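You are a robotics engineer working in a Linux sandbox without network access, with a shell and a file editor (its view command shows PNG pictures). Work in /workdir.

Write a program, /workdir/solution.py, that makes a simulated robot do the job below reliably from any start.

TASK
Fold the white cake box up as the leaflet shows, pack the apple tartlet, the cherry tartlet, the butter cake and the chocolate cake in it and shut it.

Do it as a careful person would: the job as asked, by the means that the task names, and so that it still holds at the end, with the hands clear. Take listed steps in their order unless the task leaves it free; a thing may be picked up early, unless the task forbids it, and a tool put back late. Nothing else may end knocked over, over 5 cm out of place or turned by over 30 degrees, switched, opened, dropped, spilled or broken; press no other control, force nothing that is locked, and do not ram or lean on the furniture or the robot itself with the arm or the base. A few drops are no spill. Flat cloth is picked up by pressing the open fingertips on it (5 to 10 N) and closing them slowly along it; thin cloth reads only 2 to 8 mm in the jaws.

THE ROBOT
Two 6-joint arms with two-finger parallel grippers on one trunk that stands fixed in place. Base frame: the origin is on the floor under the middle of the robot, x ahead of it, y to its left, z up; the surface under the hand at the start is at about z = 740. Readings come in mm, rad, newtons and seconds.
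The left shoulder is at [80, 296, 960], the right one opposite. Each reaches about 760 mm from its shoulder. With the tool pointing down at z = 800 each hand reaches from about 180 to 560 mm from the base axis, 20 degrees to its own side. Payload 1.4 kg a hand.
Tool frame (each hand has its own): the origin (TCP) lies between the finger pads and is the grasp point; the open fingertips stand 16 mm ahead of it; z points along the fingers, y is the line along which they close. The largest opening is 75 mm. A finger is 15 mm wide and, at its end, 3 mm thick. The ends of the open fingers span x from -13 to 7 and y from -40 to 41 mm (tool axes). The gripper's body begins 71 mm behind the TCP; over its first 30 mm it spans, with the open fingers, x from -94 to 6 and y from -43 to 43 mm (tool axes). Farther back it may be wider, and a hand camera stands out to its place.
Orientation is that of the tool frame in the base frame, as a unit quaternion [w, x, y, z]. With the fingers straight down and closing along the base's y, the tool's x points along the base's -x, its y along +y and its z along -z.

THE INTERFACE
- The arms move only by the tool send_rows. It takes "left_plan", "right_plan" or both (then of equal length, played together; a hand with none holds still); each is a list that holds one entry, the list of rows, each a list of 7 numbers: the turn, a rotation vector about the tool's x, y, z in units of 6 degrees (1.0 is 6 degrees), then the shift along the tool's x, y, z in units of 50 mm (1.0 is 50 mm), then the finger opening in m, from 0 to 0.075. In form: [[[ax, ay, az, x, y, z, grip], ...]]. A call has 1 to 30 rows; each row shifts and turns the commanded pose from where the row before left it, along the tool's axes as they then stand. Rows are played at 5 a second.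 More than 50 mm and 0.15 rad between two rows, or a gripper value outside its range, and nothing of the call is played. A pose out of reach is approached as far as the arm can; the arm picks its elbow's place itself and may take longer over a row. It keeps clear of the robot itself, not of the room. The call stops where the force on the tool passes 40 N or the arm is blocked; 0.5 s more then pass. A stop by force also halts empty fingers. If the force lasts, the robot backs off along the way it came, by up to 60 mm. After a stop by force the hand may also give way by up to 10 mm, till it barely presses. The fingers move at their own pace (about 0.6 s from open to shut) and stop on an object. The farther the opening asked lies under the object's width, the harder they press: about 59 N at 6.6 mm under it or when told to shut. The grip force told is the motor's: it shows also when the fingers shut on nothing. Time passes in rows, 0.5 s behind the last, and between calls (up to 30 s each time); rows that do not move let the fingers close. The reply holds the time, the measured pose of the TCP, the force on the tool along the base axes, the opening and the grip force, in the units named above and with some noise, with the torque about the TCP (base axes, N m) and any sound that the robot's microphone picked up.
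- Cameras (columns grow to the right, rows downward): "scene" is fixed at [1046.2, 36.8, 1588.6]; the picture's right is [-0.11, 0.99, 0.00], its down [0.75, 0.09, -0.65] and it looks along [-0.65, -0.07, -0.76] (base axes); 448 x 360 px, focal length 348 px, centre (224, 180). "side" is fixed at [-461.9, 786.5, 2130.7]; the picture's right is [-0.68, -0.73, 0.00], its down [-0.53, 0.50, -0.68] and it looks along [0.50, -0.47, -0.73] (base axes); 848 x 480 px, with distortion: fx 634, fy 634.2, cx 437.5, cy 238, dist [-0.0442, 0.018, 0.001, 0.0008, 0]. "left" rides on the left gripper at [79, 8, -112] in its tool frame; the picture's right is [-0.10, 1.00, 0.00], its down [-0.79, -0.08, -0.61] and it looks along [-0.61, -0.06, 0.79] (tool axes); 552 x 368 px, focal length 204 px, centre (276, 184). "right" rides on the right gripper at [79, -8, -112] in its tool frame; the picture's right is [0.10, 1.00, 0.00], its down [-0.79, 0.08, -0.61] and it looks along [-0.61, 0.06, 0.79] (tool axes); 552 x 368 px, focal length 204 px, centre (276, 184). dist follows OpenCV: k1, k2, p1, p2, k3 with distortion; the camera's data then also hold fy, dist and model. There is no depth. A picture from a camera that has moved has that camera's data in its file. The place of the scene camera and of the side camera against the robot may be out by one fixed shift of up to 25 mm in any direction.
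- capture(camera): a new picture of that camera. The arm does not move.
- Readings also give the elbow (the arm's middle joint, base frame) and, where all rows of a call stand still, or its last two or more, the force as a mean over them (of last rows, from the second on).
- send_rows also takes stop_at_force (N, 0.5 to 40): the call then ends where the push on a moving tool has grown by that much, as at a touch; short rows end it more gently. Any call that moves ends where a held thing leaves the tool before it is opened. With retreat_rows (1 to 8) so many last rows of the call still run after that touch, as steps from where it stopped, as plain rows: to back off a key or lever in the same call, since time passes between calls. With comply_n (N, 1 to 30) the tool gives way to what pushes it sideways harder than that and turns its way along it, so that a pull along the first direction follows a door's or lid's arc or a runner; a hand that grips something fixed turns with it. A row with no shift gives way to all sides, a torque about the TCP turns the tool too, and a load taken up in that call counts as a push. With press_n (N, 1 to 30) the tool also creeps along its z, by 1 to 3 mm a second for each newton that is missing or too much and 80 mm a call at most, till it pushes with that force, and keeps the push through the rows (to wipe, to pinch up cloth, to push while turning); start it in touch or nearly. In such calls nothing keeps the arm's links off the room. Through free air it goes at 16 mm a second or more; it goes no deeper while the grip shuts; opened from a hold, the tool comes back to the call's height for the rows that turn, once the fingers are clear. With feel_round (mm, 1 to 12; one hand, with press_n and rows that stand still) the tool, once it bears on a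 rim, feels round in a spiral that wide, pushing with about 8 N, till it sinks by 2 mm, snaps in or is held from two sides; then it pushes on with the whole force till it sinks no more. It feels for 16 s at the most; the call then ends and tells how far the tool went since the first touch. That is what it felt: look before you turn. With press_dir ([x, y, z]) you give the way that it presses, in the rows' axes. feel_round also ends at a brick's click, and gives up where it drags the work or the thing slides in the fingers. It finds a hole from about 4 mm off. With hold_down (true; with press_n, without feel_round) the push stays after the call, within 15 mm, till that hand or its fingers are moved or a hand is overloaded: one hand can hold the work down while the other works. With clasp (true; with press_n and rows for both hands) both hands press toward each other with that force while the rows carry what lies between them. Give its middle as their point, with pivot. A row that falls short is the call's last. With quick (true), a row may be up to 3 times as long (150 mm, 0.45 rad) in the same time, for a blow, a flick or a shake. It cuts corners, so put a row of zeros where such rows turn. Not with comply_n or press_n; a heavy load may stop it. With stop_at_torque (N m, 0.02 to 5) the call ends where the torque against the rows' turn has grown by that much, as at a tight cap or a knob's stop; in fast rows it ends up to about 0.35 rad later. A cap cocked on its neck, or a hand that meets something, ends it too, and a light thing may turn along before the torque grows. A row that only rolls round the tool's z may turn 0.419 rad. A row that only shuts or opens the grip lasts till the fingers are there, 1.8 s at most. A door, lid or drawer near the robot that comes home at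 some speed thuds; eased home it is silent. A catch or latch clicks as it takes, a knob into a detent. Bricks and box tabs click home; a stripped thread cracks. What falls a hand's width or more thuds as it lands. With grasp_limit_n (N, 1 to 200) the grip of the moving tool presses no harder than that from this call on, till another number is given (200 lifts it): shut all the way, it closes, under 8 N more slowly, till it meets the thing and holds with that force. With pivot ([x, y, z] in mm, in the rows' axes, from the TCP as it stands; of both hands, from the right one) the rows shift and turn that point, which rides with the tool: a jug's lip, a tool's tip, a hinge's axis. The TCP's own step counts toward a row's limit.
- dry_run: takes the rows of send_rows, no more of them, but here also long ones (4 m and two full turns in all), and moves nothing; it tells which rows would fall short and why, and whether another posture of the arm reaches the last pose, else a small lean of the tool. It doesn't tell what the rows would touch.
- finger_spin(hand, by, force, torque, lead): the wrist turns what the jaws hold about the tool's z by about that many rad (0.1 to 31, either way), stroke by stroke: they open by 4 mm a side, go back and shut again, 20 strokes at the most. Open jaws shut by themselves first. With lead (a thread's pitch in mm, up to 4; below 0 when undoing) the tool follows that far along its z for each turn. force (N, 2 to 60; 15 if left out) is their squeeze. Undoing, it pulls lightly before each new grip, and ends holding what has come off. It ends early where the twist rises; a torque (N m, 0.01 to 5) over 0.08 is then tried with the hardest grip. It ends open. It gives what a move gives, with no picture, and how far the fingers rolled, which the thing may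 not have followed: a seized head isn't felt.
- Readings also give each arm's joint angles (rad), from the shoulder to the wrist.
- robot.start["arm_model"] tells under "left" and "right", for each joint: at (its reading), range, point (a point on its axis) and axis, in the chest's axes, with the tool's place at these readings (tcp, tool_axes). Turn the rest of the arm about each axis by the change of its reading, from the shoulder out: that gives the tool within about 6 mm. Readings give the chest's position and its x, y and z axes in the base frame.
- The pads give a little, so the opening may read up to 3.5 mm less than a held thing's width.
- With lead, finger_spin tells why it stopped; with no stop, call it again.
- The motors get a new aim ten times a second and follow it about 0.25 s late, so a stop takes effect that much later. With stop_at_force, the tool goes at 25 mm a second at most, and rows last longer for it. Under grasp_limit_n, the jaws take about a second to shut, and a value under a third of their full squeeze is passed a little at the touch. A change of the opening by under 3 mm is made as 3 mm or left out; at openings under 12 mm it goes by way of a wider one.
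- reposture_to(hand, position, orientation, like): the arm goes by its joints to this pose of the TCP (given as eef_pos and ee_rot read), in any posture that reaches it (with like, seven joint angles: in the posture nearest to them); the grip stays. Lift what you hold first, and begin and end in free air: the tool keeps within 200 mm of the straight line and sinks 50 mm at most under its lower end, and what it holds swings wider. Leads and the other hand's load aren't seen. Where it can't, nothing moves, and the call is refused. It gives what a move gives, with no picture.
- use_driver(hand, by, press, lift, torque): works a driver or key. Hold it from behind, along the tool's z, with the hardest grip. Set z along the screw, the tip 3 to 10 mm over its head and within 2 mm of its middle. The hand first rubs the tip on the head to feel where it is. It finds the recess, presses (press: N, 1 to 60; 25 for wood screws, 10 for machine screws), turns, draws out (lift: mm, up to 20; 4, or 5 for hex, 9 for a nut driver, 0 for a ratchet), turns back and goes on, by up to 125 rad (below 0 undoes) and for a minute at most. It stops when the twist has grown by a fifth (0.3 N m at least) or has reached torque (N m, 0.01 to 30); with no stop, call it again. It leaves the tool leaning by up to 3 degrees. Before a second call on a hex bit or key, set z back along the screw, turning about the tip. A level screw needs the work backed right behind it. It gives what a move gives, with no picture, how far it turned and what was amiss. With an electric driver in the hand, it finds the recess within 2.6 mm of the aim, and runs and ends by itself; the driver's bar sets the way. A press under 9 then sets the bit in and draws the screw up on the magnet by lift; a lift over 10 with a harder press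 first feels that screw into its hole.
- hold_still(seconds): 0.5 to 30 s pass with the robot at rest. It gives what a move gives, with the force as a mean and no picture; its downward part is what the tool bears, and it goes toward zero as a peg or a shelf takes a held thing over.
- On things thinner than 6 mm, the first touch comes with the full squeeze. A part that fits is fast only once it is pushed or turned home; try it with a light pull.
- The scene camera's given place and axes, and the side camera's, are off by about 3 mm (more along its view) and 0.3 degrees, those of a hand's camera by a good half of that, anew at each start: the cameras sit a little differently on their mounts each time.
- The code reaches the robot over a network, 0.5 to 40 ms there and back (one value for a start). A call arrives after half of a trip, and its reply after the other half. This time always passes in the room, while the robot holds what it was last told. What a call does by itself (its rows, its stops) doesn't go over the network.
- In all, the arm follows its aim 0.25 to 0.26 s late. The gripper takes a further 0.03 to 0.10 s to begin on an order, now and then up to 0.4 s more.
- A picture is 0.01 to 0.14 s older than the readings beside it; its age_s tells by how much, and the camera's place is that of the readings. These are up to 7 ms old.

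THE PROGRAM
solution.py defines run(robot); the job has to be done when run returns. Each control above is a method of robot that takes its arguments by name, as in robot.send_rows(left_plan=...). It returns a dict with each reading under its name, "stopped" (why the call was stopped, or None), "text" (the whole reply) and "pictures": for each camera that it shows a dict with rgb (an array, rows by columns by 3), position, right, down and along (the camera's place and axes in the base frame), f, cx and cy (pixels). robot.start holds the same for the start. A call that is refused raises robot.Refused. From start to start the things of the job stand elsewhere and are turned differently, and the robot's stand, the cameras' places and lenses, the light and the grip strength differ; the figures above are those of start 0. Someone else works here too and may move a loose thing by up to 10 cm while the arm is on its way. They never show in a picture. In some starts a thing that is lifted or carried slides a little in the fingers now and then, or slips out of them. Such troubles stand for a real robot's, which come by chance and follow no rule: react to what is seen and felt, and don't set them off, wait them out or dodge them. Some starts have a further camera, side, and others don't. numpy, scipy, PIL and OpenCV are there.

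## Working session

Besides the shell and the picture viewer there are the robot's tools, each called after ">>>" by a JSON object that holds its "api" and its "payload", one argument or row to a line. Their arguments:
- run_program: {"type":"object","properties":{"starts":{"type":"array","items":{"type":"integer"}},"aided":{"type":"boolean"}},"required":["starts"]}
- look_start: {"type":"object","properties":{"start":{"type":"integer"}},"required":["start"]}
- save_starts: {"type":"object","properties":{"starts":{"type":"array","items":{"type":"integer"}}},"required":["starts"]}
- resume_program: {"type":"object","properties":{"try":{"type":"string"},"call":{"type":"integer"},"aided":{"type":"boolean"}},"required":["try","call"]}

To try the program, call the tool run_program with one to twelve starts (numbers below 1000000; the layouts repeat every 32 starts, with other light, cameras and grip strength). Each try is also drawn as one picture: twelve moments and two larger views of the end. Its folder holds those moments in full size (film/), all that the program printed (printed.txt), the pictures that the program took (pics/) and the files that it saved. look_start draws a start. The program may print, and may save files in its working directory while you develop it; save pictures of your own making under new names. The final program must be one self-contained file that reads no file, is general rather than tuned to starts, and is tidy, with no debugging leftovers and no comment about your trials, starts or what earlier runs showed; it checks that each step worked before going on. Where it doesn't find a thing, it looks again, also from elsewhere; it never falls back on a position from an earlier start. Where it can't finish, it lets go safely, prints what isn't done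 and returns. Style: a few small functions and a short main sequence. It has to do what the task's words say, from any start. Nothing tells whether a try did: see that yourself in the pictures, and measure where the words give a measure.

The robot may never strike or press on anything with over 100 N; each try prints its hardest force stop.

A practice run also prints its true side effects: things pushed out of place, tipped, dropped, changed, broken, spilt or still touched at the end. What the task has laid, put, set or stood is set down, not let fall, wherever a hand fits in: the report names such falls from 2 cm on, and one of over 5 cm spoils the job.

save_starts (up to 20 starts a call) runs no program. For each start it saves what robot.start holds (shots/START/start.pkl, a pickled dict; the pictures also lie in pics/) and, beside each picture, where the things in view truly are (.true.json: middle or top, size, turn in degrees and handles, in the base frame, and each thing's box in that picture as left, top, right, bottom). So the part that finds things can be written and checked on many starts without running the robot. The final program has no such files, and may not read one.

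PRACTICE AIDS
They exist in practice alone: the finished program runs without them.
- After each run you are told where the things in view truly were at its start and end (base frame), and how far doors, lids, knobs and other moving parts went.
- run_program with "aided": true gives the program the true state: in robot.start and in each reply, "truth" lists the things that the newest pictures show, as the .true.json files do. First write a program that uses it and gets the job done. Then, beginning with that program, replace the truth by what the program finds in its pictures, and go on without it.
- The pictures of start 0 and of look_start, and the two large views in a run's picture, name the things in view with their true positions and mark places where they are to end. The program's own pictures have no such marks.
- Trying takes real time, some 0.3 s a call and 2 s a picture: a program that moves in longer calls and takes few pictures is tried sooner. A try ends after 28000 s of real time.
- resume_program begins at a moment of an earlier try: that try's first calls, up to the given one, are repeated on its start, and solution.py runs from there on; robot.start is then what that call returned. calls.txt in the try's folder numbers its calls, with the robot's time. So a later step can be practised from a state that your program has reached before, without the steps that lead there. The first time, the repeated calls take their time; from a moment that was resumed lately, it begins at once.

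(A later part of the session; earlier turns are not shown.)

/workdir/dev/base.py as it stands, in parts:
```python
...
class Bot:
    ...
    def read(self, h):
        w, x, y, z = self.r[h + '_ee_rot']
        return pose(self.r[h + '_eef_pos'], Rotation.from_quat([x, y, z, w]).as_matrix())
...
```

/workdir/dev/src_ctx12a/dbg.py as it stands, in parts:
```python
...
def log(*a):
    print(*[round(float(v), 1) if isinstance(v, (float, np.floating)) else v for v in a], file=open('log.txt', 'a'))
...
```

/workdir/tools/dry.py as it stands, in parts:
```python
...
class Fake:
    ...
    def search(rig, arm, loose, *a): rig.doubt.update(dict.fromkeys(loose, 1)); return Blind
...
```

```bash
cd /workdir && sed -n '113,157p' runs/057_start46/log.txt | tools/F 250 | grep -v "^ look"; echo; for s in 178 348 383 79 386; do echo "== $s"; awk '/STEP close_front/{n++} n==1' runs/057_start$s/log.txt | tools/F 250 | grep -v "^ look" | head -18; done
```

```text
STEP tip_forward front 503.4
plan move [399 27 -79.] [480 50 -80.]
 218 pinched off [-3.6 -4 -4.3] [-1.1 1 0.2] F [-0.1 -0.4 0.1] w 2.1 56.7 | [391 42 742 -77 0.] lbe=89.4 lfe=86.9 ls=88.2 rbe=87.8 rfe=88.2 rs=80.6
 222 moved off [-1.9 -3.3 -5.4] [-1.1 0.9 -0.2] F [0.6 0.5 -1 ] w 34.0 0.0 | [471 61 742 -78 0.] lbe=89.4 lfe=86.9 ls=82.3 rbe=87.8 rfe=88.2 rs=80.6
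plan tip the box forward ('right', (0.0)) ('left', (3.6))
 232 pinched off [-0.8 -1.5 2.4] [-0.1 -0.1 0.2] F [0.7 -3.1 0.5] w 2.1 57.0 | [471 61 742 -78 0.] lbe=89.4 lfe=86.9 ls=82.2 rbe=87.8 rfe=88.2 rs=81.8
 234 tipped off [-2.5 -0.5 4.3] [0.2 0.1 0.9] F [-0.7 0.8 -1.8] w 2.1 57.5 | [450 59 797 -77 46.] fro=44.0 lbe=89.4 lfe=86.1 ls=82.1 rbe=87.8 rfe=87.8 rs=80.3 top=2.3
 241 down off [0 -1.6 -1.3] [-0.4 -0 0.1] F [-1.2 3.4 -0.3] w 34.0 0.0 | [471 62 742 -77 0.] fro=22.0 lfe=86.1 ls=82.1 rbe=87.8 rfe=87.8 rs=80.9
 inspect right 38.0
STEP close_front tabs 572.7
plan move [472 49 -79.] [420 75 -110.]
 251 pinched off [-0.9 -0.9 -0.8] [0.1 0.1 -0.2] F [0.4 -2.4 0 ] w 2.1 56.7 | [471 62 742 -78 0.] fro=22.0 lbe=89.4 lfe=86.1 rbe=87.8 rfe=87.8 rs=81.6
 255 moved off [1.2 -1.3 -3.9] [-0.5 -0.3 -0.2] F [-2 0.7 -1 ] w 34.0 0.1 | [421 85 742 -108 0.] fro=21.9 lfe=86.1 ls=82.1 rbe=87.8 rfe=87.8 rs=80.9
plan roll the front wall over ('left', 10.0) ('right', (5.7))
 261 behind off [0.4 -2.9 -3 ] [-0.8 -0.1 -0.1] F [-0.6 1.4 0.8] w 12.0 0.1 | [421 85 741 -108 0.] fro=21.9 lbe=89.4 lfe=86.1 ls=82.1 rbe=87.8 rfe=87.8 rs=80.8
 264 rolled off [-2.5 5.5 12.3] [1.1 -0.2 0.1] F [-3 0.7 14.7] w 48.3 0.2 | [424 84 741 -110 0.] fro=91.4 inn=32.5 lbe=89.2 lfe=110.7 ls=85.8 rbe=87.8 rfe=110.9 rs=85.8 top=61.6
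 266 down off [0.2 5 -4 ] [1.2 -0.3 -0.8] F [-0.8 0 4 ] w 35.9 1.1 | [424 84 741 -110 0.] fro=88.5 inn=69.1 lbe=89.2 lfe=90.3 ls=88.1 rbe=87.8 rfe=90.2 rs=88.1 top=77.6
 268 squeezed off [-0.9 6.4 -3.5] [1.2 0.1 -0.5] F [-0.2 0.8 -3 ] w 8.7 29.6 | [424 84 741 -110 0.] fro=89.9 inn=108.7 lbe=89.2 lfe=89.6 ls=88.4 rbe=87.8 rfe=89.6 rs=88.4 top=71.5
 273 seated off [-3.1 -3.4 -3.7] [-0.8 1.1 -0.4] F [-0.1 1.2 -0.1] w 9.2 9.5 | [418 89 749 -109 2.] fro=90.0 inn=110.0 lbe=89.2 lfe=89.6 ls=88.4 rbe=87.8 rfe=89.6 rs=88.4 top=70.1
 276 seated off [-3.2 -5.8 -5.1] [-1.1 1 -0.5] F [-0.3 -0 -0.2] w 9.2 8.0 | [416 89 747 -109 2.] fro=90.0 inn=110.9 lbe=89.0 lfe=89.6 ls=88.3 rbe=87.6 rfe=89.6 rs=88.3 top=69.1
 279 seated off [-3.4 -3.7 -4.5] [-1 0.9 -0.3] F [-0.4 0.8 -0.1] w 9.0 13.6 | [417 88 750 -109 2.] fro=90.0 inn=111.5 lbe=88.9 lfe=89.6 ls=88.3 rbe=87.6 rfe=89.6 rs=88.3 top=68.5
 282 seated off [-1.9 -2.6 -7.8] [-0.6 0.7 -0.5] F [-0.4 -0.8 0 ] w 9.0 15.1 | [419 87 742 -109 0.] fro=90.1 inn=108.5 lbe=88.8 lfe=89.7 ls=88.4 rbe=87.5 rfe=89.7 rs=88.4 top=71.7
 285 seated off [-2.1 -2.3 -2.1] [-0.7 0.7 -0.4] F [-0.1 -0 -0.5] w 9.0 22.8 | [419 87 742 -109 0.] fro=90.3 inn=108.4 lbe=88.8 lfe=89.8 ls=88.4 rbe=87.5 rfe=89.8 rs=88.4 top=71.7
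 288 seated off [-1.7 -0.5 1.7] [-0.4 0.5 -0.2] F [0.3 -1.2 3.2] w 8.5 34.3 | [420 86 742 -109 0.] fro=90.4 inn=111.7 lbe=88.8 lfe=89.9 ls=88.3 rbe=87.5 rfe=89.9 rs=88.3 top=68.3
 290 standing 0 off [-1.2 0.4 -2.1] [-0.1 0.2 -0.3] F [0.2 -0.6 -0.7] w 24.4 2.1 | [413 91 781 -109 10.] fro=87.9 inn=95.1 lbe=88.8 lfe=89.4 ls=87.8 rbe=87.5 rfe=89.4 rs=87.8 top=59.6
TROUBLE the tabs have not clicked
survey [421.7 77.7 -110.4] [416 88 742 -108 0.] low 3 tall 2

== 178
STEP close_front tabs 552.0
plan move [465 48 -80.] [400 75 -30.]
 258 pinched off [-1.1 4 0.3] [0.6 0 0.3] F [1.3 -1.3 0.3] w 2.2 55.9 | [475 59 742 -78 0.] fro=18.4 lfe=89.6 ls=80.5 rbe=91.9 rfe=90.6 rs=85.8
 262 moved off [1.3 2.5 -2 ] [0.4 -0.3 0.1] F [0.6 1.9 -0.5] w 33.8 0.0 | [414 82 742 -29 0.] fro=18.0 lbe=88.9 lfe=89.6 ls=80.5 rbe=91.9 rfe=90.6 rs=81.5
plan roll the front wall over ('right', 3.8) ('left', (3.4))
 270 behind off [1.6 -3.3 0.1] [-0.5 0.3 -0.3] F [-0.3 -1.1 1 ] w 11.9 0.0 | [414 82 741 -29 0.] fro=18.0 lbe=88.9 ls=80.5 rbe=91.9 rfe=90.6 rs=81.4
 273 rolled off [3 3.3 3.7] [0.7 -0.2 0.1] F [0.3 4.3 10.3] w 49.0 1.4 | [414 82 741 -29 0.] fro=84.3 inn=14.9 lbe=88.9 lfe=101.1 ls=91.8 rbe=91.9 rfe=101.1 rs=91.8 top=91.8
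 275 down off [2.7 1.9 33.2] [0.8 -0.3 0.2] F [-0.7 -5.7 16.6] w 37.4 9.1 | [414 82 741 -29 0.] fro=85.1 inn=26.4 lbe=88.9 lfe=100.2 ls=91.8 rbe=91.9 rfe=100.2 rs=91.8 top=85.0
 277 squeezed off [4.3 7.4 27.8] [1.8 -0.8 0.3] F [-0.1 -3.8 9.7] w 14.0 52.1 | [414 82 741 -29 0.] fro=89.9 inn=63.9 lbe=88.9 lfe=91.0 ls=89.8 rbe=91.9 rfe=91.0 rs=89.8 top=94.3
 282 seated off [5.1 5.7 20.1] [1.5 -0.7 0.3] F [-0.8 -1.3 5.2] w 14.4 14.3 | [415 82 741 -30 0.] fro=89.0 inn=61.6 lbe=88.9 lfe=89.6 ls=90.0 rbe=91.9 rfe=89.7 rs=90.0 top=96.7
 285 seated off [4.4 5.8 20.1] [1.6 -0.7 0.5] F [-1 -0.6 5.5] w 14.4 13.7 | [415 82 741 -30 0.] fro=88.9 inn=61.5 lbe=88.9 lfe=89.6 ls=90.0 rbe=91.9 rfe=89.6 rs=90.0 top=96.8
 288 seated off [4.5 5.9 16.7] [1.5 -0.7 0.5] F [-0.2 -2 1.8] w 14.4 13.9 | [415 82 741 -30 0.] fro=88.9 inn=61.5 lbe=88.9 lfe=89.6 ls=90.0 rbe=91.9 rfe=89.6 rs=90.0 top=96.9
 291 seated off [4.7 6.1 19.9] [1.5 -0.7 0.5] F [-2.1 -3.3 7 ] w 14.4 13.2 | [415 82 741 -30 0.] fro=88.9 inn=61.5 lbe=88.9 lfe=89.6 ls=90.0 rbe=91.9 rfe=89.6 rs=90.0 top=96.9
 294 seated off [4.9 6 16.4] [1.5 -0.8 0.5] F [-1.1 -2.2 2.3] w 14.4 14.1 | [415 83 741 -30 0.] fro=88.9 inn=61.5 lbe=88.9 lfe=89.6 ls=90.0 rbe=91.9 rfe=89.6 rs=90.0 top=96.9
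 297 seated off [4.1 6.3 19.8] [1.5 -0.8 0.6] F [-1.6 -4.6 6.3] w 14.4 13.5 | [415 83 741 -30 0.] fro=88.9 inn=61.5 lbe=88.9 lfe=89.6 ls=90.0 rbe=91.9 rfe=89.6 rs=90.0 top=96.8
 299 standing 0 off [3.2 -0.3 -2 ] [0.1 -0.2 0.3] F [0.2 -0.3 -1.3] w 24.1 2.2 | [406 72 763 -29 7.] bac=2.3 fro=85.5 inn=46.8 lbe=88.9 lfe=89.2 ls=88.2 rbe=91.8 rfe=89.2 rs=88.2 top=78.0
TROUBLE the tabs have not clicked
survey [402.1 73.1 -30.4] [411 79 742 -29 0.] low 2 tall 6
== 348
STEP close_front tabs 649.0
plan roll the front wall over ('left', 10.0) ('right', (4.8))
 283 behind off [1.6 -1.2 -2 ] [-0.1 0.1 -0.2] F [1 -0.1 0.7] w 12.1 0.1 | [439 56 741 -107 0.] fro=22.2 lbe=87.8 lfe=89.6 ls=78.1 rbe=91.8 rfe=91.4 rs=81.5
 286 rolled off [-1.6 9.5 20.5] [2.2 -0.5 0.4] F [-2.8 -1.4 15.8] w 49.0 0.1 | [442 55 741 -109 0.] fro=94.9 inn=28.3 lbe=87.7 lfe=121.0 ls=79.4 rbe=91.8 rfe=123.9 rs=78.7 top=50.8
 288 down off [0.4 14.2 48.8] [2.4 -3.3 1.8] F [-5 -9 24.] w 35.5 0.1 | [442 55 741 -109 0.] fro=94.4 inn=31.6 lbe=87.7 lfe=122.7 ls=81.0 rbe=91.8 rfe=125.2 rs=80.7 top=51.9
 290 squeezed off [3.5 22.7 48.4] [4.3 -4.2 1.9] F [-4.5 -5 14.3] w 0.0 38.5 | [442 55 741 -109 0.] fro=94.0 inn=22.6 lbe=87.7 lfe=125.1 ls=81.7 rbe=91.8 rfe=126.6 rs=81.5 top=60.0
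 295 seated off [4.5 26.1 39.9] [5.5 -3.6 0.9] F [-1.9 -1.5 12.3] w 0.0 29.5 | [447 53 741 -109 0.] fro=93.2 inn=21.6 lbe=87.6 lfe=123.5 ls=82.8 rbe=91.7 rfe=123.6 rs=82.8 top=62.8
 298 seated off [5.2 29 39.3] [6.5 -3.6 0.6] F [-2.2 0.7 11.1] w 0.0 30.8 | [450 51 741 -109 0.] fro=92.2 inn=21.9 lbe=87.5 lfe=117.6 ls=84.3 rbe=91.6 rfe=118.6 rs=84.3 top=65.0
 301 seated off [5.7 28.9 34.4] [6.5 -3.2 0.2] F [-1.1 1.2 7.1] w 0.0 38.3 | [451 50 741 -109 0.] fro=91.1 inn=25.3 lbe=87.4 lfe=105.5 ls=86.1 rbe=91.6 rfe=112.5 rs=86.4 top=67.3
 304 seated off [-0.3 5 -2.5] [1.1 0.1 -0.6] F [-0.9 0.3 -0.9] w 0.0 38.1 | [405 70 742 -104 0.] fro=54.3 inn=31.8 lbe=87.1 lfe=88.7 ls=87.2 rbe=91.3 rfe=88.4 rs=81.8 top=44.0
 307 seated off [-1.7 -0.1 2 ] [-0 0.5 -0 ] F [-0.4 0.4 -0.8] w 0.0 28.7 | [405 70 742 -104 0.] fro=54.2 inn=31.8 lbe=87.1 lfe=88.7 ls=80.4 rbe=91.3 rfe=88.4 rs=81.5 top=44.0
 310 seated off [-1.9 -3.5 -6.5] [-0.9 0.6 0.3] F [-0.2 -1 -0.8] w 0.0 29.1 | [405 70 742 -104 0.] fro=54.2 inn=31.8 lbe=87.1 lfe=88.7 ls=80.4 rbe=91.3 rfe=88.4 rs=81.5 top=44.0
 312 standing 0 off [-1.2 3 4 ] [0.7 0.3 0.2] F [0.2 -0.7 -0.5] w 24.0 0.1 | [405 70 742 -104 0.] fro=54.2 inn=31.8 lbe=87.1 lfe=88.7 ls=80.4 rbe=91.3 rfe=88.4 rs=81.5 top=44.0
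TROUBLE the tabs have not clicked
survey [418 62 -105.7] [405 70 742 -104 0.] low 2 tall 2
== 383
STEP close_front tabs 706.4
plan move [475 5 -70.] [420 25 -100.]
 307 pinched off [3.8 3 2.2] [0.3 -0.2 -0.3] F [0.2 -0.6 0.4] w 2.0 57.9 | [482 5 742 -69 0.] fro=22.9 lfe=90.9 ls=79.7 rbe=89.0 rfe=87.9 rs=87.9
 311 moved off [2 3.3 0.1] [0 -0.2 -0.2] F [-0.1 0.9 -0.9] w 34.0 0.0 | [430 28 742 -99 0.] fro=22.8 lfe=90.9 ls=79.7 rbe=89.0 rfe=87.9 rs=85.9
plan move [423 24 -100.] [420 25 -110.]
 316 pinched off [2.7 2.6 1.4] [0.2 -0.3 -0.1] F [1 -0.9 0.3] w 2.0 58.0 | [429 26 742 -99 0.] fro=22.8 lfe=90.9 ls=79.7 rbe=89.0 rfe=87.9 rs=88.0
 320 moved off [0.6 4.7 1.5] [0.2 0.3 -0.3] F [-0.8 0.6 -0.2] w 34.0 0.0 | [428 30 742 -109 0.] fro=22.7 lbe=88.7 lfe=90.9 ls=79.7 rbe=89.0 rfe=87.9 rs=85.9
plan roll the front wall over ('left', 10.0) ('right', (1.0))
 327 behind off [-0.8 -4.1 -4.8] [-0.9 0 -0.2] F [-0.2 0.5 -0.6] w 12.0 0.1 | [428 30 741 -109 0.] fro=22.7 lbe=88.7 lfe=90.9 ls=79.7 rbe=89.0 rfe=87.9 rs=85.8
 330 rolled off [1.8 -7.1 -5.3] [-1 0 -0.9] F [0.6 0.5 4.4] w 48.8 1.5 | [428 30 741 -109 0.] fro=87.1 inn=74.8 lbe=88.7 lfe=89.2 ls=85.9 rbe=89.0 rfe=89.2 rs=86.0 top=60.3
 332 down off [-3 0.9 -1.8] [0.6 1.1 -0.7] F [1 -3 4.2] w 36.0 1.6 | [428 30 741 -109 0.] fro=87.8 inn=88.2 lbe=88.7 lfe=89.3 ls=86.3 rbe=89.0 rfe=89.3 rs=86.3 top=57.1
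 334 squeezed off [-2.6 2.3 -0.4] [0.6 0.6 -0.3] F [-0.3 -0 -0.7] w 8.4 38.9 | [428 30 741 -109 0.] fro=90.5 inn=119.1 lbe=88.7 lfe=90.0 ls=88.0 rbe=88.9 rfe=90.0 rs=88.0 top=60.4
 339 seated off [-1.5 -5.2 -2.6] [-0.7 0.6 -0.4] F [-0.3 -0 0.6] w 8.8 23.2 | [422 32 747 -109 2.] fro=90.5 inn=119.7 lbe=88.6 lfe=90.0 ls=87.9 rbe=88.9 rfe=90.0 rs=88.0 top=59.7
 342 seated off [-1.5 -5.7 -1.9] [-0.6 0.6 -0.4] F [0 -0.7 0.1] w 8.8 10.6 | [422 31 749 -109 2.] fro=90.5 inn=119.1 lbe=88.5 lfe=90.0 ls=87.9 rbe=88.8 rfe=90.0 rs=88.0 top=60.3
 345 seated off [-2.3 -4 -1.8] [-0.7 0.5 -0.2] F [-0.3 0.2 -1.2] w 8.8 14.2 | [423 30 751 -109 3.] fro=90.5 inn=119.4 lbe=88.4 lfe=90.0 ls=87.9 rbe=88.7 rfe=90.0 rs=87.9 top=60.1
 348 seated off [-1.2 -2 -4.7] [-0.3 0.5 -0.3] F [-0.7 -0.1 -0.1] w 8.8 14.7 | [425 29 743 -109 1.] fro=90.5 inn=119.2 lbe=88.4 lfe=90.0 ls=87.9 rbe=88.7 rfe=90.0 rs=88.0 top=60.2
 351 seated off [-0.5 -3.7 -2.2] [-0.4 0.5 -0.3] F [-1.8 1.3 -1.6] w 8.8 11.6 | [423 29 749 -109 2.] fro=90.5 inn=119.3 lbe=88.3 lfe=90.0 ls=87.9 rbe=88.6 rfe=90.0 rs=87.9 top=60.1
 354 seated off [-1.6 -2 -2.6] [-0.3 0.4 -0.2] F [1.5 -1.3 -0.2] w 8.4 30.1 | [424 28 742 -109 0.] fro=90.5 inn=120.0 lbe=88.3 lfe=90.0 ls=87.9 rbe=88.6 rfe=90.0 rs=87.9 top=59.4
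== 79
STEP close_front tabs 557.0
plan move [479 44 -80.] [420 100 -50.]
 246 pinched off [2 0.8 -0.3] [0.1 0.1 0 ] F [1 -1.5 1 ] w 2.0 52.2 | [475 41 742 -80 0.] fro=21.3 lbe=92.1 lfe=90.7 rbe=91.7 rfe=87.5 rs=83.3
 250 moved off [1.3 -1.1 -2.7] [0 0.2 0.2] F [0.3 2.4 0.4] w 34.0 0.0 | [418 96 742 -51 0.] fro=20.9 lbe=92.1 lfe=90.7 rbe=91.7 rfe=87.5 rs=82.0
plan roll the front wall over ('right', 0.0) ('left', (5.2))
 258 behind off [1 -3.8 -1.7] [-0.5 0.3 -0.1] F [0.8 -0.1 0.9] w 12.1 0.1 | [418 96 741 -51 0.] fro=20.9 lbe=92.1 lfe=90.7 ls=81.3 rbe=91.7 rfe=87.5 rs=81.9
 261 rolled off [-0.1 1.4 -0.5] [0.5 0.6 0.5] F [-0.3 5.3 9.9] w 48.6 1.2 | [418 96 741 -51 0.] fro=88.5 inn=23.7 lbe=92.1 lfe=102.7 ls=91.7 rbe=91.7 rfe=100.5 rs=91.1 top=84.8
 263 down off [-0.5 0.3 13.4] [0.4 1.1 0.2] F [0.2 -2.7 5.6] w 36.2 2.4 | [418 96 741 -51 0.] fro=90.6 inn=40.5 lbe=92.1 lfe=92.8 ls=90.3 rbe=91.7 rfe=92.8 rs=90.3 top=96.5
 265 squeezed off [-0.6 0.5 11 ] [0.5 1.3 0.2] F [0.9 -1.3 3.7] w 8.5 46.0 | [419 96 741 -51 0.] fro=90.0 inn=108.3 lbe=92.1 lfe=89.6 ls=88.4 rbe=91.7 rfe=89.6 rs=88.4 top=71.9
 270 seated off [-0.3 -2.3 2.8] [-0 0.9 0.4] F [0.4 -1.6 -0.4] w 8.8 24.8 | [418 95 742 -51 0.] fro=89.9 inn=106.9 lbe=91.9 lfe=89.6 ls=88.5 rbe=91.5 rfe=89.6 rs=88.5 top=73.3
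 273 seated off [0.2 -1.6 3.1] [0.1 0.7 0.2] F [-0 2.7 0 ] w 8.8 24.5 | [418 95 742 -51 0.] fro=89.8 inn=105.5 lbe=91.8 lfe=89.6 ls=88.6 rbe=91.5 rfe=89.6 rs=88.6 top=74.7
 276 seated off [0.9 -2.6 -0.2] [-0.3 0.5 0.2] F [-0.5 0.4 0.3] w 8.8 24.5 | [418 94 742 -51 0.] fro=90.0 inn=104.4 lbe=91.8 lfe=89.6 ls=88.6 rbe=91.4 rfe=89.6 rs=88.6 top=76.0
 279 seated off [1.3 0.3 3 ] [0.2 0.6 0.1] F [0.3 -1.4 0.5] w 8.8 24.6 | [420 96 741 -51 0.] fro=89.7 inn=102.5 lbe=91.7 lfe=89.6 ls=88.6 rbe=91.4 rfe=89.6 rs=88.7 top=77.9
 282 seated off [1.9 -2.6 0.2] [-0.4 0.5 0.1] F [-0.4 1.9 0.4] w 8.8 24.4 | [418 93 742 -51 0.] fro=89.9 inn=102.0 lbe=91.7 lfe=89.6 ls=88.7 rbe=91.3 rfe=89.6 rs=88.7 top=78.4
 285 seated off [1.1 0.4 3.4] [0.3 0.5 0.2] F [-0 -1.3 1.6] w 8.8 24.1 | [420 95 741 -51 0.] fro=89.6 inn=100.7 lbe=91.7 lfe=89.6 ls=88.7 rbe=91.3 rfe=89.6 rs=88.7 top=79.8
 287 standing 0 off [1.3 -3.2 -3.7] [-0.5 0.4 0.2] F [-0 0.4 -1.6] w 23.9 0.1 | [420 95 742 -51 0.] fro=89.5 inn=99.8 lbe=91.6 lfe=89.6 ls=88.7 rbe=91.3 rfe=89.6 rs=88.7 top=79.1
TROUBLE the tabs have not clicked
survey [427.3 97.9 -50.9] [420 95 742 -51 0.] low 2 tall 3
== 386
STEP close_front tabs 529.3
plan roll the front wall over ('right', 0.0) ('left', (1.0))
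 236 behind off [-3.3 -1.6 -1.7] [-0.2 0.7 0.2] F [0.7 -0.1 1.1] w 12.0 0.0 | [327 2 741 -12 0.] fro=22.0 lbe=91.9 lfe=91.0 ls=82.4 rbe=89.0 rfe=87.2 rs=81.1
 239 rolled off [0.9 3 0.6] [0.6 -0.3 -0.3] F [0.6 1.5 8.4] w 48.9 0.9 | [327 2 741 -12 0.] fro=90.1 inn=21.7 lbe=91.9 lfe=103.5 ls=91.7 rbe=89.0 rfe=102.6 rs=91.5 top=85.3
 241 down off [-1.4 2.4 -2 ] [0.1 0.2 -0.1] F [1 -0.4 5.7] w 36.4 2.7 | [327 2 741 -12 0.] fro=90.5 inn=45.7 lbe=91.9 lfe=91.8 ls=90.3 rbe=89.0 rfe=91.5 rs=90.3 top=97.4
 243 squeezed off [-0 1.6 -1.5] [0.2 -0.1 -0.1] F [1.4 0.5 0.1] w 8.6 38.4 | [327 2 741 -12 0.] fro=90.0 inn=110.0 lbe=91.9 lfe=89.6 ls=88.4 rbe=89.0 rfe=89.6 rs=88.4 top=70.1
 248 seated off [-1.8 -5.1 -5.5] [-1 -0 0.4] F [0.5 0.2 1 ] w 9.1 15.9 | [325 -3 744 -11 1.] fro=89.8 inn=106.8 lbe=91.7 lfe=89.6 ls=88.5 rbe=88.9 rfe=89.6 rs=88.5 top=73.4
 251 seated off [-1.2 -6.1 -5.6] [-1.2 -0 0.5] F [0.1 -0.2 -1.4] w 8.6 33.4 | [324 -3 744 -11 1.] fro=90.0 inn=101.3 lbe=91.6 lfe=89.6 ls=88.8 rbe=88.8 rfe=89.6 rs=88.8 top=79.2
 254 seated off [-0.3 -4.1 -2.9] [-0.8 -0 0.5] F [0.1 -0.2 0.1] w 8.8 28.4 | [325 -2 742 -11 0.] fro=90.2 inn=102.4 lbe=91.6 lfe=89.7 ls=88.7 rbe=88.8 rfe=89.7 rs=88.7 top=78.1
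STOP stopped in row 12 (right hand): the force on the tool passed its limit at 40 N (the readings are from after the stop); the commanded pose is now the measured one
TROUBLE an arm was stopped
survey [329.6 3.2 -10.6] [326 1 742 -11 0.] low 2 tall 1
```

```bash
cd /workdir && cat > tools/rolls.py <<'E'
import re,sys,glob
def val(l,k,d=None):
    m=re.search(r'\b'+k+r'=(-?[\d.]+)',l); return float(m[1]) if m else d
for f in sorted(g for a in sys.argv[1:] for g in glob.glob(f'/workdir/runs/{a}_start*/log.txt')):
    L=open(f).read().split('\n'); out=[]; ls=rs=0; n=0
    for l in L:
        ls,rs=val(l,'ls',ls),val(l,'rs',rs)
        if 'plan roll the front' in l:
            n+=1
            if n>1: break
            out.append(re.sub(r"[^a-z0-9. ]|np.float64","",l[30:])[:11])
        if n==1:
            t=l.split()[1:2]
            if t==['behind']: out.append(f'S {ls:.0f}/{rs:.0f}')
            if t in (['rolled'],['squeezed']) or t==['down']:
                off=re.search(r'off \[([^\]]*)\]',l)[1].split()
                out.append(f"{t[0][0]}: {val(l,'fro',0):.0f},{val(l,'top',0):.0f},{val(l,'inn',0):.0f} e{val(l,'lfe',0):.0f} y{float(off[1]):.0f} z{float(off[2]):.0f}")
            if t==['standing']: out.append('clicks '+l.split()[2]); break
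    print(f.split('/')[3], ' | '.join(out))
E
python3 tools/rolls.py 053 056 057; grep -h " bent " runs/053_start*/log.txt | grep -E "[lr]s=1[3-6]" | sed -E 's/.* bent ([0-9.]+) .*\|/\1/' | tools/F | sed -E 's/\[.*\]//' | head -30
```

```text
053_start1 right 10.0  | S 85/86 | r: 88,97,39 e91 y-7 z-7 | d: 89,97,50 e90 y1 z2 | s: 90,72,108 e90 y3 z2 | clicks 2
053_start10 right 3.8 l | S 83/86 | r: 87,94,30 e90 y-4 z-5 | d: 89,97,49 e90 y0 z-2 | s: 90,72,108 e90 y1 z0 | clicks 0
053_start11 right 7.5 l | S 86/87 | r: 87,92,40 e90 y-5 z-7 | d: 90,97,49 e90 y2 z-3 | s: 90,72,108 e90 y3 z-2 | clicks 0
053_start12 
053_start13 right 3.8 l | S 84/87 | r: 85,92,20 e89 y2 z-2 | d: 90,98,51 e90 y1 z-4 | s: 90,73,108 e90 y2 z-3 | clicks 2
053_start2 
053_start3 right 3.8 l | S 88/86 | r: 88,98,32 e90 y-4 z-7 | d: 88,97,47 e90 y2 z-2 | s: 90,72,108 e90 y3 z-0 | clicks 2
053_start4 right 3.8 l | S 84/85 | r: 85,90,27 e91 y2 z-2 | d: 90,98,46 e91 y1 z-2 | s: 90,70,110 e90 y1 z-1 | clicks 0
053_start6 right 3.8 l | S 84/86 | r: 86,91,29 e89 y1 z-5 | d: 90,98,46 e90 y2 z-3 | s: 90,72,108 e90 y2 z-2 | clicks 2
053_start7 
053_start8 right 3.8 l | S 82/85 | r: 84,88,29 e90 y3 z-4 | d: 90,97,49 e90 y7 z-3 | s: 90,73,108 e90 y10 z-3 | clicks 0
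053_start9 right 3.8 l
057_start112 right 7.5 l | S 82/83 | r: 91,80,22 e106 y2 z7 | d: 90,97,51 e92 y3 z-2 | s: 90,72,108 e90 y6 z-0 | clicks 2
057_start145 right 3.8 l | S 83/81 | r: 91,71,27 e111 y5 z9 | d: 91,73,42 e104 y4 z32 | s: 90,85,76 e91 y8 z18 | clicks 2
057_start178 right 3.8 l | S 80/81 | r: 84,92,15 e101 y3 z4 | d: 85,85,26 e100 y2 z33 | s: 90,94,64 e91 y7 z28 | clicks 0
057_start211 right 3.8 l | S 81/85 | r: 86,92,24 e94 y0 z-2 | d: 90,98,49 e91 y2 z-2 | s: 90,72,109 e90 y3 z-1 | clicks 2
057_start245 right 0.0 l | S 81/82 | r: 88,91,15 e100 y-1 z2 | d: 90,98,46 e92 y2 z-2 | s: 90,72,108 e90 y2 z-1 | clicks 2
057_start278 right 3.8 l | S 82/82 | r: 90,86,23 e101 y3 z-1 | d: 90,97,49 e92 y1 z-3 | s: 90,74,106 e90 y2 z-2 | clicks 2
057_start314 left 0.0 ri | S 85/85 | r: 86,94,16 e90 y1 z-0 | d: 88,97,48 e90 y1 z-2 | s: 90,72,109 e90 y2 z-1 | clicks 2
057_start348 left 10.0 r | S 78/82 | r: 95,51,28 e121 y10 z20 | d: 94,52,32 e123 y14 z49 | s: 94,60,23 e125 y23 z48 | clicks 0
057_start383 left 10.0 r | S 80/86 | r: 87,60,75 e89 y-7 z-5 | d: 88,57,88 e89 y1 z-2 | s: 90,60,119 e90 y2 z-0 | clicks 0
057_start386 right 0.0 l | S 82/81 | r: 90,85,22 e104 y3 z1 | d: 90,97,46 e92 y2 z-2 | s: 90,70,110 e90 y2 z-2
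057_start46 left 10.0 r | S 82/81 | r: 91,62,32 e111 y6 z12 | d: 88,78,69 e90 y5 z-4 | s: 90,72,109 e90 y6 z-4 | clicks 0
057_start79 right 0.0 l | S 81/82 | r: 88,85,24 e103 y1 z-0 | d: 91,96,40 e93 y0 z13 | s: 90,72,108 e90 y0 z11 | clicks 0
8.7  ls=11.2 rbe=-68.2 rfe=-66.8 rs=158.3
6.2  lbe=-16.8 lfe=-16.8 ls=142.4 rbe=-39.6 rfe=-37.0 rs=93.7
6.6  ls=11.0 rbe=-20.9 rfe=-20.9 rs=143.9
8.3  lbe=-9.3 lfe=-9.3 ls=139.2 rbe=-11.6 rfe=-11.6 rs=86.0
8.2  ls=10.3 rbe=-24.9 rfe=-24.9 rs=145.6
8.3  lbe=-21.5 lfe=-21.6 ls=144.4 rbe=-13.1 rs=86.8
8.1  ls=9.0 rbe=-20.6 rfe=-20.6 rs=143.8
6.5  lbe=-11.4 lfe=-11.4 ls=140.0 rbe=-12.2 rfe=-12.2 rs=86.2
8.0  ls=10.4 rbe=-19.9 rfe=-20.0 rs=143.7
6.6  lbe=-15.1 lfe=-15.2 ls=141.8 rbe=-12.5 rfe=-12.4 rs=86.6
6.9  ls=10.1 rbe=-16.6 rfe=-16.6 rs=142.3
6.3  lbe=-27.9 lfe=-27.9 ls=146.8 rbe=-8.6 rs=85.0
7.0  ls=10.3 rbe=-13.7 rfe=-13.8 rs=141.2
7.7  lbe=-13.4 lfe=-13.4 ls=140.9 rbe=-5.3 rfe=-5.3 rs=84.1
6.8  ls=10.8 rbe=-16.9 rfe=-17.0 rs=142.5
7.0  lbe=-11.2 lfe=-11.3 ls=140.1 rbe=-8.5 rfe=-8.5 rs=85.0
7.5  ls=11.5 rbe=-15.2 rfe=-15.3 rs=141.9
8.2  lbe=-38.0 lfe=-38.0 ls=149.7 rbe=-5.2 rs=84.0
6.6  ls=10.5 rbe=-14.3 rfe=-14.3 rs=141.5
6.6  lbe=-13.9 lfe=-13.9 ls=141.2 rbe=-5.1 rfe=-5.1 rs=84.1
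7.1  ls=10.2 rbe=-15.1 rfe=-15.2 rs=141.8
5.9  lbe=-30.6 lfe=-30.6 ls=147.6 rbe=-7.3 rfe=-7.3 rs=84.5
```

```bash
cd /workdir && for r in 053 057; do for f in runs/${r}_start*/log.txt; do grep -B1 " bent " $f | grep -B1 -E "[lr]s=1[3-6]" | grep -v "^--" | paste - - | sed -E 's/^ *at ([0-9.]+) force ([0-9.]+) lag ([-0-9.]+).*off (\[[^]]*\]).* F (\[[^]]*\]).*[lr]s=(1[3-6][0-9.]*).*/\1 f \2 lag \3 \4 \5 -> \6/' | tools/F; done | sort -t'>' -k2 -n; echo; done; grep -n "top, force" dev/src_ctx12a/h_fold.py
```

```text
160.0 f 8.2 lag 0.9 [-5.6 10 0.9] [-4.2 -0.6 13.4] -> 139.2
160.0 f 6.5 lag 3.3 [2.3 2.5 9.8] [-2.5 0.3 7.3] -> 140.0
160.0 f 6.9 lag 2.7 [-6.4 -2.7 6 ] [-3.1 0.3 10 ] -> 140.1
160.0 f 7.7 lag 1.7 [-20.9 -5.2 -1.2] [-8 3.2 13.3] -> 140.9
160.0 f 6.4 lag 3.2 [-1.4 6.2 9.1] [-3.1 0.7 9.5] -> 141.2
160.0 f 6.9 lag 2.7 [8.8 1.1 4.9] [5.5 1.5 10.4] -> 141.2
160.0 f 6.4 lag 3.2 [6 -0.1 6.7] [2.1 -2.8 10.4] -> 141.5
160.0 f 6.4 lag 3.2 [-3.6 2.5 9.1] [-4.3 -1.2 9.8] -> 141.8
160.0 f 6.9 lag 2.6 [6.5 -3.7 5.4] [4.1 1.3 10.9] -> 141.8
160.0 f 7.3 lag 2.1 [19.5 9.1 -1.5] [7 -3.3 14.2] -> 141.9
160.0 f 6.8 lag 2.9 [5.7 -1.4 6.2] [5.4 1.3 12.9] -> 142.3
160.0 f 6.1 lag 3.8 [-1.7 2.8 8.4] [-4.4 -0.8 10.9] -> 142.4
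160.0 f 6.6 lag 3.0 [3.3 5.3 7.9] [4.9 -0.7 10.9] -> 142.5
160.0 f 7.8 lag 1.4 [9.1 -6.8 3.8] [5.2 -4.1 14.6] -> 143.7
160.0 f 8.1 lag 1.2 [12.6 -8.3 0.8] [5.6 -3.1 15 ] -> 143.8
160.0 f 6.3 lag 3.3 [7.8 8.7 4.4] [6.8 -0.9 12.9] -> 143.9
160.0 f 8.2 lag 0.9 [-2.7 -9 2.5] [-4.8 -3.5 18.3] -> 144.4
160.0 f 8.0 lag 1.0 [8.6 -10.3 2 ] [5.4 -3.5 16.4] -> 145.6
160.0 f 5.9 lag 3.7 [-2.3 -1.9 7.4] [-5.3 -1.2 11.4] -> 146.8
160.0 f 5.7 lag 4.1 [0.5 -0.9 7.2] [-3.6 -0.6 12 ] -> 147.6
160.0 f 8.0 lag 1.2 [-5.7 -5.6 3.2] [-5.8 -6.5 17.1] -> 149.7
160.0 f 7.9 lag 0.5 [3.7 -6.1 1 ] [4.1 -2.1 14.8] -> 158.3

150.0 f 3.8 lag 2.3 [-3.2 4.1 3.5] [-2.9 -0.2 5.8] -> 134.5
150.0 f 3.8 lag 1.9 [0.4 5.1 5.6] [-2 -0.6 5.5] -> 135.5
150.0 f 3.9 lag 2.4 [-2.8 1.5 5.7] [-2.4 -1.9 6.4] -> 135.5
150.0 f 4.3 lag 1.6 [11.2 -2.8 -0.8] [4.7 1.1 6 ] -> 135.5
150.0 f 4.2 lag 2.2 [7 -2.1 3.5] [4.2 -0.6 5.4] -> 135.9
150.0 f 3.8 lag 2.8 [-3.5 -0.5 5.2] [-3.2 -0.1 7.7] -> 136.4
150.0 f 4.0 lag 1.4 [9 -6 2.9] [5.3 -2.6 7.8] -> 136.6
150.0 f 3.8 lag 2.7 [-2.9 -2.1 5.9] [-3.4 0.6 5.8] -> 136.8
150.0 f 3.8 lag 3.1 [-1.7 -2.4 8.9] [-3.9 1.6 5.8] -> 137.0
150.0 f 3.8 lag 3.3 [3.8 -0.5 5.4] [4.2 -1.5 6.2] -> 137.0
150.0 f 4.5 lag 3.0 [4.6 1.7 4.2] [3.5 -1 7 ] -> 137.1
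150.0 f 3.8 lag 1.7 [1 -0.5 5.4] [3.8 -0.6 8.2] -> 137.2
150.0 f 4.6 lag 4.0 [6.6 0.3 4 ] [3.5 -0.3 7.8] -> 137.2
150.0 f 3.8 lag 2.0 [0.9 5.5 7.7] [-4.3 -2 6.8] -> 137.9
150.0 f 3.8 lag 3.0 [-2.7 3.6 8.3] [-3.9 -1.5 7.1] -> 137.9
150.0 f 4.2 lag 1.7 [8.3 1.9 2.6] [3.3 3.1 9.5] -> 138.2
150.0 f 3.8 lag 3.0 [-3.8 1.4 5.6] [-4.8 -0.4 7.1] -> 138.3
150.0 f 3.8 lag 0.9 [8 -6.9 0.5] [5.6 -5.8 11.8] -> 139.5
150.0 f 3.8 lag 5.2 [4.2 1.1 8.1] [-4.3 -2.6 7.3] -> 140.1
150.0 f 3.8 lag 3.8 [2.4 -1.8 4.8] [5.5 -3.4 13.1] -> 142.2
150.0 f 3.8 lag 1.3 [-3 3.2 6.5] [-3.3 3.8 9.1] -> 142.3
150.0 f 3.8 lag 2.3 [3 -4.4 3.7] [4.9 -3.4 12.6] -> 142.4
150.0 f 3.8 lag 2.0 [0.2 -2.1 4.6] [7.4 -4.1 10.2] -> 143.3
150.0 f 3.8 lag 1.3 [-3.6 -5.8 3.7] [-4.2 -8.4 14.2] -> 143.8

69:    (_, _, spots, wishes), now, top, force = FLAPS[kind], rig.angles[panel], 160 if kind == 'side' else 155, 4.3
```

```bash
cd /workdir && for s in 46 178 348 383; do echo "== $s"; awk '/STEP close_front/{n++} n==2||n==3' runs/057_start$s/log.txt | tools/F 250 | grep -E "behind|rolled|down|squeezed|standing|TROUBLE|STOP|plan roll" | sed -E 's/\] \[[^]]*\] F/] F/; s/ (lbe|rbe)=[0-9.]*//g' | cut -c1-170; done
```

```text
== 46
plan roll the front wall over ('right', 10.0) ('left', (1.8))
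 333 behind off [0.7 3.6 0 ] F [0.3 -0.2 1.3] w 74.8 0.0 | [357 35 741 -78 0.] fro=52.0 inn=66.1 lfe=87.0 ls=82.2 rfe=88.1 rs=80.8 top=40.5
 335 rolled off [1.5 3.6 3.9] F [1.7 -5.3 1.2] w 55.2 1.7 | [358 35 741 -78 0.] fro=91.1 inn=62.2 lfe=95.4 ls=82.0 rfe=94.9 rs=81.4 top=35.6
 337 down off [-1.5 1.4 18.5] F [6.1 -3.2 17.4] w 47.4 56.8 | [359 35 741 -77 0.] fro=84.3 inn=106.9 lfe=88.5 ls=82.0 rfe=88.5 rs=82.0
 339 squeezed off [-2.3 14 20.5] F [6.2 -0.8 11.9] w 47.4 56.7 | [359 35 741 -78 0.] fro=82.7 inn=106.5 lfe=88.2 ls=82.0 rfe=88.2 rs=82.0
 361 standing 0 off [1.9 0.6 -0.7] F [1.2 0.2 -0.8] w 47.1 53.9 | [348 27 777 -78 7.] fro=74.5 inn=107.9 lfe=87.3 ls=84.6 rfe=87.3 rs=84.6 top=4.1
TROUBLE the tabs have not clicked
plan roll the front wall over ('right', 10.0) ('left', (1.8))
 385 behind off [1 3.9 -0.3] F [-0 0.5 1 ] w 75.0 0.1 | [355 29 741 -78 0.] fro=52.0 inn=66.1 lfe=87.0 ls=82.2 rfe=87.2 rs=80.8 top=13.4
 387 rolled off [2 4.7 3 ] F [1.8 -5.3 1.8] w 55.4 1.7 | [356 29 741 -77 0.] fro=90.8 inn=66.0 lfe=93.1 ls=82.0 rfe=92.6 rs=80.7 top=16.2
 389 down off [0.1 -9.8 14.1] F [5.8 -4 17.2] w 47.4 57.0 | [357 29 741 -77 0.] fro=67.8 inn=91.0 lfe=86.5 ls=82.5 rfe=85.3 rs=82.6 top=18.1
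 391 squeezed off [-0.9 2.1 15 ] F [5.5 -2 12 ] w 47.4 57.3 | [357 29 741 -77 0.] fro=64.9 inn=91.0 lfe=84.8 ls=82.8 rfe=84.8 rs=82.8 top=18.8
STOP stopped in row 3 (right hand): the held thing left the tool; the commanded pose is now the measured one
 414 standing 0 off [1.3 -0.2 -1.1] F [-1.1 -0 -1.7] w 24.2 0.2 | [378 29 742 -79 0.] fro=51.8 inn=33.1 lfe=86.7 ls=81.2 rfe=71.3 rs=64.7 top=14.6
TROUBLE the tabs have not clicked
== 178
plan roll the front wall over ('right', 10.0) ('left', (3.0))
 335 behind off [1.3 -0.1 1.8] F [-0.1 0.5 -0.1] w 74.5 0.1 | [447 133 741 -58 0.] fro=51.1 inn=35.0 lfe=88.9 ls=80.5 rfe=88.9 rs=81.4 top=56.8
 337 rolled off [3.2 3 8.7] F [-0.2 -4.4 2.7] w 55.1 2.3 | [447 133 741 -58 0.] fro=91.6 inn=33.4 lfe=103.6 ls=81.4 rfe=100.1 rs=82.1 top=49.0
 339 down off [3.3 -10.8 18.6] F [1.1 -4.5 10.5] w 47.9 56.2 | [448 133 741 -58 0.] fro=68.0 inn=92.4 lfe=86.0 ls=84.2 rfe=87.0 rs=84.2 top=19.8
 341 squeezed off [2.3 1.3 20.3] F [1.6 -1.9 7.4] w 47.9 56.3 | [448 133 741 -58 0.] fro=65.5 inn=92.4 lfe=85.6 ls=84.2 rfe=85.6 rs=84.2 top=20.0
STOP stopped in row 13 (right hand): the force on the tool passed its limit at 46 N (the readings are from after the stop); the commanded pose is now the measured one
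TROUBLE an arm was stopped
plan roll the front wall over ('right', 10.0) ('left', (3.1))
 380 behind off [0.3 -0.6 1.2] F [0.2 -3.3 -0.4] w 74.9 0.1 | [461 136 741 -58 0.] fro=41.6 inn=53.9 lfe=87.5 ls=80.5 rfe=78.7 rs=78.2 top=40.6
 382 rolled off [1.9 5.9 7.1] F [-0.7 -6.6 1.2] w 56.2 2.1 | [461 136 741 -58 0.] fro=90.1 inn=50.6 lfe=94.4 ls=80.5 rfe=104.7 rs=79.6 top=36.8
 384 down off [1.2 -1.4 20.2] F [0.3 -3.2 11 ] w 47.5 56.5 | [462 136 741 -57 0.] fro=74.6 inn=97.6 lfe=86.6 ls=82.0 rfe=86.6 rs=82.0 top=9.6
 386 squeezed off [0.8 10 21.9] F [0.4 -0.3 7.4] w 47.5 56.2 | [462 136 741 -57 0.] fro=72.0 inn=97.5 lfe=86.0 ls=82.1 rfe=86.0 rs=82.1 top=10.1
 408 standing 0 off [3.7 -0.2 -5.2] F [0.8 -0.5 -0.5] w 46.4 52.9 | [454 126 780 -58 9.] fro=67.4 inn=108.2 lfe=87.7 ls=88.5 rfe=87.7 rs=88.5 top=10.8
TROUBLE the tabs have not clicked
== 348
plan roll the front wall over ('left', 0.0) ('right', (1.0))
 345 behind off [-2.4 0.4 1.2] F [-0.5 0.2 1.1] w 27.0 0.1 | [393 57 741 -128 0.] fro=54.0 inn=31.8 lfe=88.7 ls=80.4 rfe=88.4 rs=81.5 top=44.0
 347 rolled off [-5.1 -33.7 -13.7] F [0.3 0.7 1.2] w 47.8 0.0 | [393 57 741 -128 0.] fro=29.0 inn=31.8 lfe=86.1 ls=81.3 rfe=88.4 rs=81.5 top=43.8
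 349 down off [2.9 -45.5 7 ] F [0.6 -7.4 10.7] w 36.0 2.2 | [393 56 741 -128 0.] fro=18.5 inn=31.8 lfe=83.7 ls=90.4 rfe=88.4 rs=81.5 top=54.5
 351 squeezed off [3.1 -42.4 8.6] F [-1.4 -6.2 8.5] w 7.5 31.3 | [393 56 741 -128 0.] fro=15.9 inn=7.4 lfe=83.0 ls=87.1 rfe=88.4 rs=81.5 top=85.2
 373 standing 0 off [-4.2 3.1 2.2] F [0.3 0.4 -0.3] w 23.8 0.1 | [443 26 742 -128 0.] fro=13.3 inn=28.2 lfe=83.0 ls=86.9 rfe=88.4 rs=81.3 top=47.1
TROUBLE the tabs have not clicked
TROUBLE no good place for the box
TROUBLE no good place for the box
== 383
TROUBLE no good place for the box
plan roll the front wall over ('left', 10.0) ('right', (4.5))
 415 behind off [-0.4 -0.1 2.6] F [0.5 -0.1 1.8] w 75.2 0.1 | [384 24 741 -100 0.] fro=51.3 inn=71.4 lfe=88.1 ls=79.7 rfe=88.1 rs=85.8 top=33.3
 417 rolled off [2.5 2.9 5.7] F [-0.2 -5.3 0.3] w 56.4 1.9 | [385 24 741 -101 0.] fro=90.6 inn=65.6 lfe=94.6 ls=80.5 rfe=91.1 rs=85.8 top=29.8
 419 down off [3.8 2.4 20.6] F [-5.4 -3.6 15.2] w 47.6 58.3 | [386 24 741 -101 0.] fro=83.2 inn=104.4 lfe=88.2 ls=81.3 rfe=88.8 rs=85.8
 421 squeezed off [4.5 14.1 22.2] F [-4.9 -1 9.9] w 47.6 57.5 | [386 24 741 -101 0.] fro=80.9 inn=104.1 lfe=87.7 ls=81.4 rfe=88.8 rs=85.8
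 443 standing 0 off [2.8 0.1 4.1] F [-0.4 -0.5 -0.9] w 47.6 55.6 | [379 27 781 -101 9.] fro=65.5 inn=104.5 lfe=86.4 ls=86.0 rfe=86.7 rs=86.1 top=10.7
TROUBLE the tabs have not clicked
```

```bash
cd /workdir && awk '/STEP close_front/{n++} n==2' runs/057_start348/log.txt | sed -E 's/ +/ /g; s/np.float64//g' | cut -c1-330 | head -14; sed -n '340,348p' runs/057_start348/calls.txt | cut -c1-250; grep -h "SHORT" -B2 -A2 runs/057_start{46,178,348}/log.txt | cut -c1-250
```

```text
STEP close_front tabs 763.6
SAVED 328 at call 328
plan move [ 418. 62. -106.] [ 400. 50. -130.]
 look330 162 167 217 [ 3.5 -0.8 -1.2 -0.1 -0.5 0.4] ls:85~1/80 top:70~4/44 inn:5~5/32 
 333 pinched off [-2.2 4.8 6. ] [0.9 0.2 0. ] F [-0.9 -1.9 -0.1] w 2.0 49.9 oF [0.4 0.8 0.3] | [ 405. 69. 741. -104. 0.] fro=54.1 inn=31.8 lbe=87.1 lfe=88.7 ls=80.4 rbe=91.3 rfe=88.4 rs=84.5 top=44.0
 look336 145 155 221 [ 1.5 -2.3 -2.7 -0.1 -0.6 0.3] ls:85~1/80 top:70~4/44 inn:4~5/32 
 337 moved off [-1.7 2.7 0.9] [ 0.7 0. -0.1] F [0. 1.6 0. ] w 34.0 0.0 oF [-0.6 0.8 -0.5] | [ 392. 57. 742. -128. 0.] fro=54.1 inn=31.8 lbe=87.1 lfe=88.7 ls=80.4 rbe=91.3 rfe=88.4 rs=81.5 top=44.0
plan roll the front wall over ('left', 0.0) ('right', (1.0))
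 look341 96 124 258 [-0.7 1.2 -0.8 -0.1 -0.1 -0.5] ls:85~1/80 top:70~3/0 inn:4~3/32 
 look344 136 162 267 [ 0.8 -0.9 0.4 0. 0.3 -0.1] ls:85~1/80 top:68~2/44 inn:2~3/32 
 345 behind off [-2.4 0.4 1.2] [0.2 0.1 0.1] F [-0.5 0.2 1.1] w 27.0 0.1 oF [-1.6 1.1 16.9] | [ 393. 57. 741. -128. 0.] fro=54.0 inn=31.8 lbe=87.1 lfe=88.7 ls=80.4 rbe=91.3 rfe=88.4 rs=81.5 top=44.0
 347 rolled off [ -5.1 -33.7 -13.7] [-7. 1.6 -0.2] F [0.3 0.7 1.2] w 47.8 0.0 oF [-1.9 0.7 18.5] | [ 393. 57. 741. -128. 0.] fro=29.0 inn=31.8 lbe=87.1 lfe=86.1 ls=81.3 rbe=91.3 rfe=88.4 rs=81.5 top=43.8
 349 down off [ 2.9 -45.5 7. ] [-9.5 -0. -1.2] F [ 0.6 -7.4 10.7] w 36.0 2.2 oF [-0.9 0.3 17.8] | [ 393. 56. 741. -128. 0.] fro=18.5 inn=31.8 lbe=87.1 lfe=83.7 ls=90.4 rbe=91.3 rfe=88.4 rs=81.5 top=54.5
 351 squeezed off [ 3.1 -42.4 8.6] [-8.9 -1.1 -0.3] F [-1.4 -6.2 8.5] w 7.5 31.3 oF [-0. 1.4 18.6] | [ 393. 56. 741. -128. 0.] fro=15.9 inn=7.4 lbe=87.1 lfe=83.0 ls=87.1 rbe=91.3 rfe=88.4 rs=81.5 top=85.2
340 794.9 s send_rows
341 794.9 s capture
342 798.2 s send_rows
343 801.3 s send_rows
344 801.3 s capture
345 801.4 s capture
346 808.0 s send_rows
347 808.0 s capture
348 811.5 s send_rows
  look541 33 43 311 none
TROUBLE the box is not as expected
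SHORT row 3 (row 3: the arm would meet the robot's body; short by 22.0 mm
RESYNC right [-0.1  0.9 -0.2  0.3 -1.8 -0.6]
  look549 213 243 324 [-1.4 -0.4  1.   0.  -0.3  0.3] rs:76~1/70 rbe:91~1/87 lbe:91~1/84 fro:47~1/52 top:77~7/18 inn:89~7/41 
--
SAVED 539 at call 539
plan move [480. 141. -61.] [440.   0. -30.]
SHORT row 11 (row 11: the arm would meet the other arm; short by 5.0 mm
TROUBLE the right arm was stopped on its way
RESYNC right [-0.4  0.4 -1.2  1.2 -0.5 -0.4]
--
  look446 115 123 236 [ 0.2 -0.4 -0.9  0.1  0.1  0. ] lfe:91~1/83 top:30~2/47 inn:46~2/28 
 447 behind off [-3.2  1.7  3.1] [0.4 0.9 0.2] F [-0.9  0.4 -0.1] w 12.1 0.1 oF [-0.7 -2.5 16. ] | [ 394.   83.  741. -178.    0.] fro=14.4 inn=28.2 lbe=87.0 lfe=83.0 ls=87.1 rbe=91.2 rfe=88.4 rs=81.3 top=47.0
SHORT row 9 (row 9: the arm would meet the robot's body; short by 3.0 mm
TROUBLE an arm was stopped
  look457 136 152 175 [-0.3  0.9  1.5  0.   0.1 -0. ] lfe:91~1/84 fro:25~3/25 top:32~6/47 inn:48~6/28 
```

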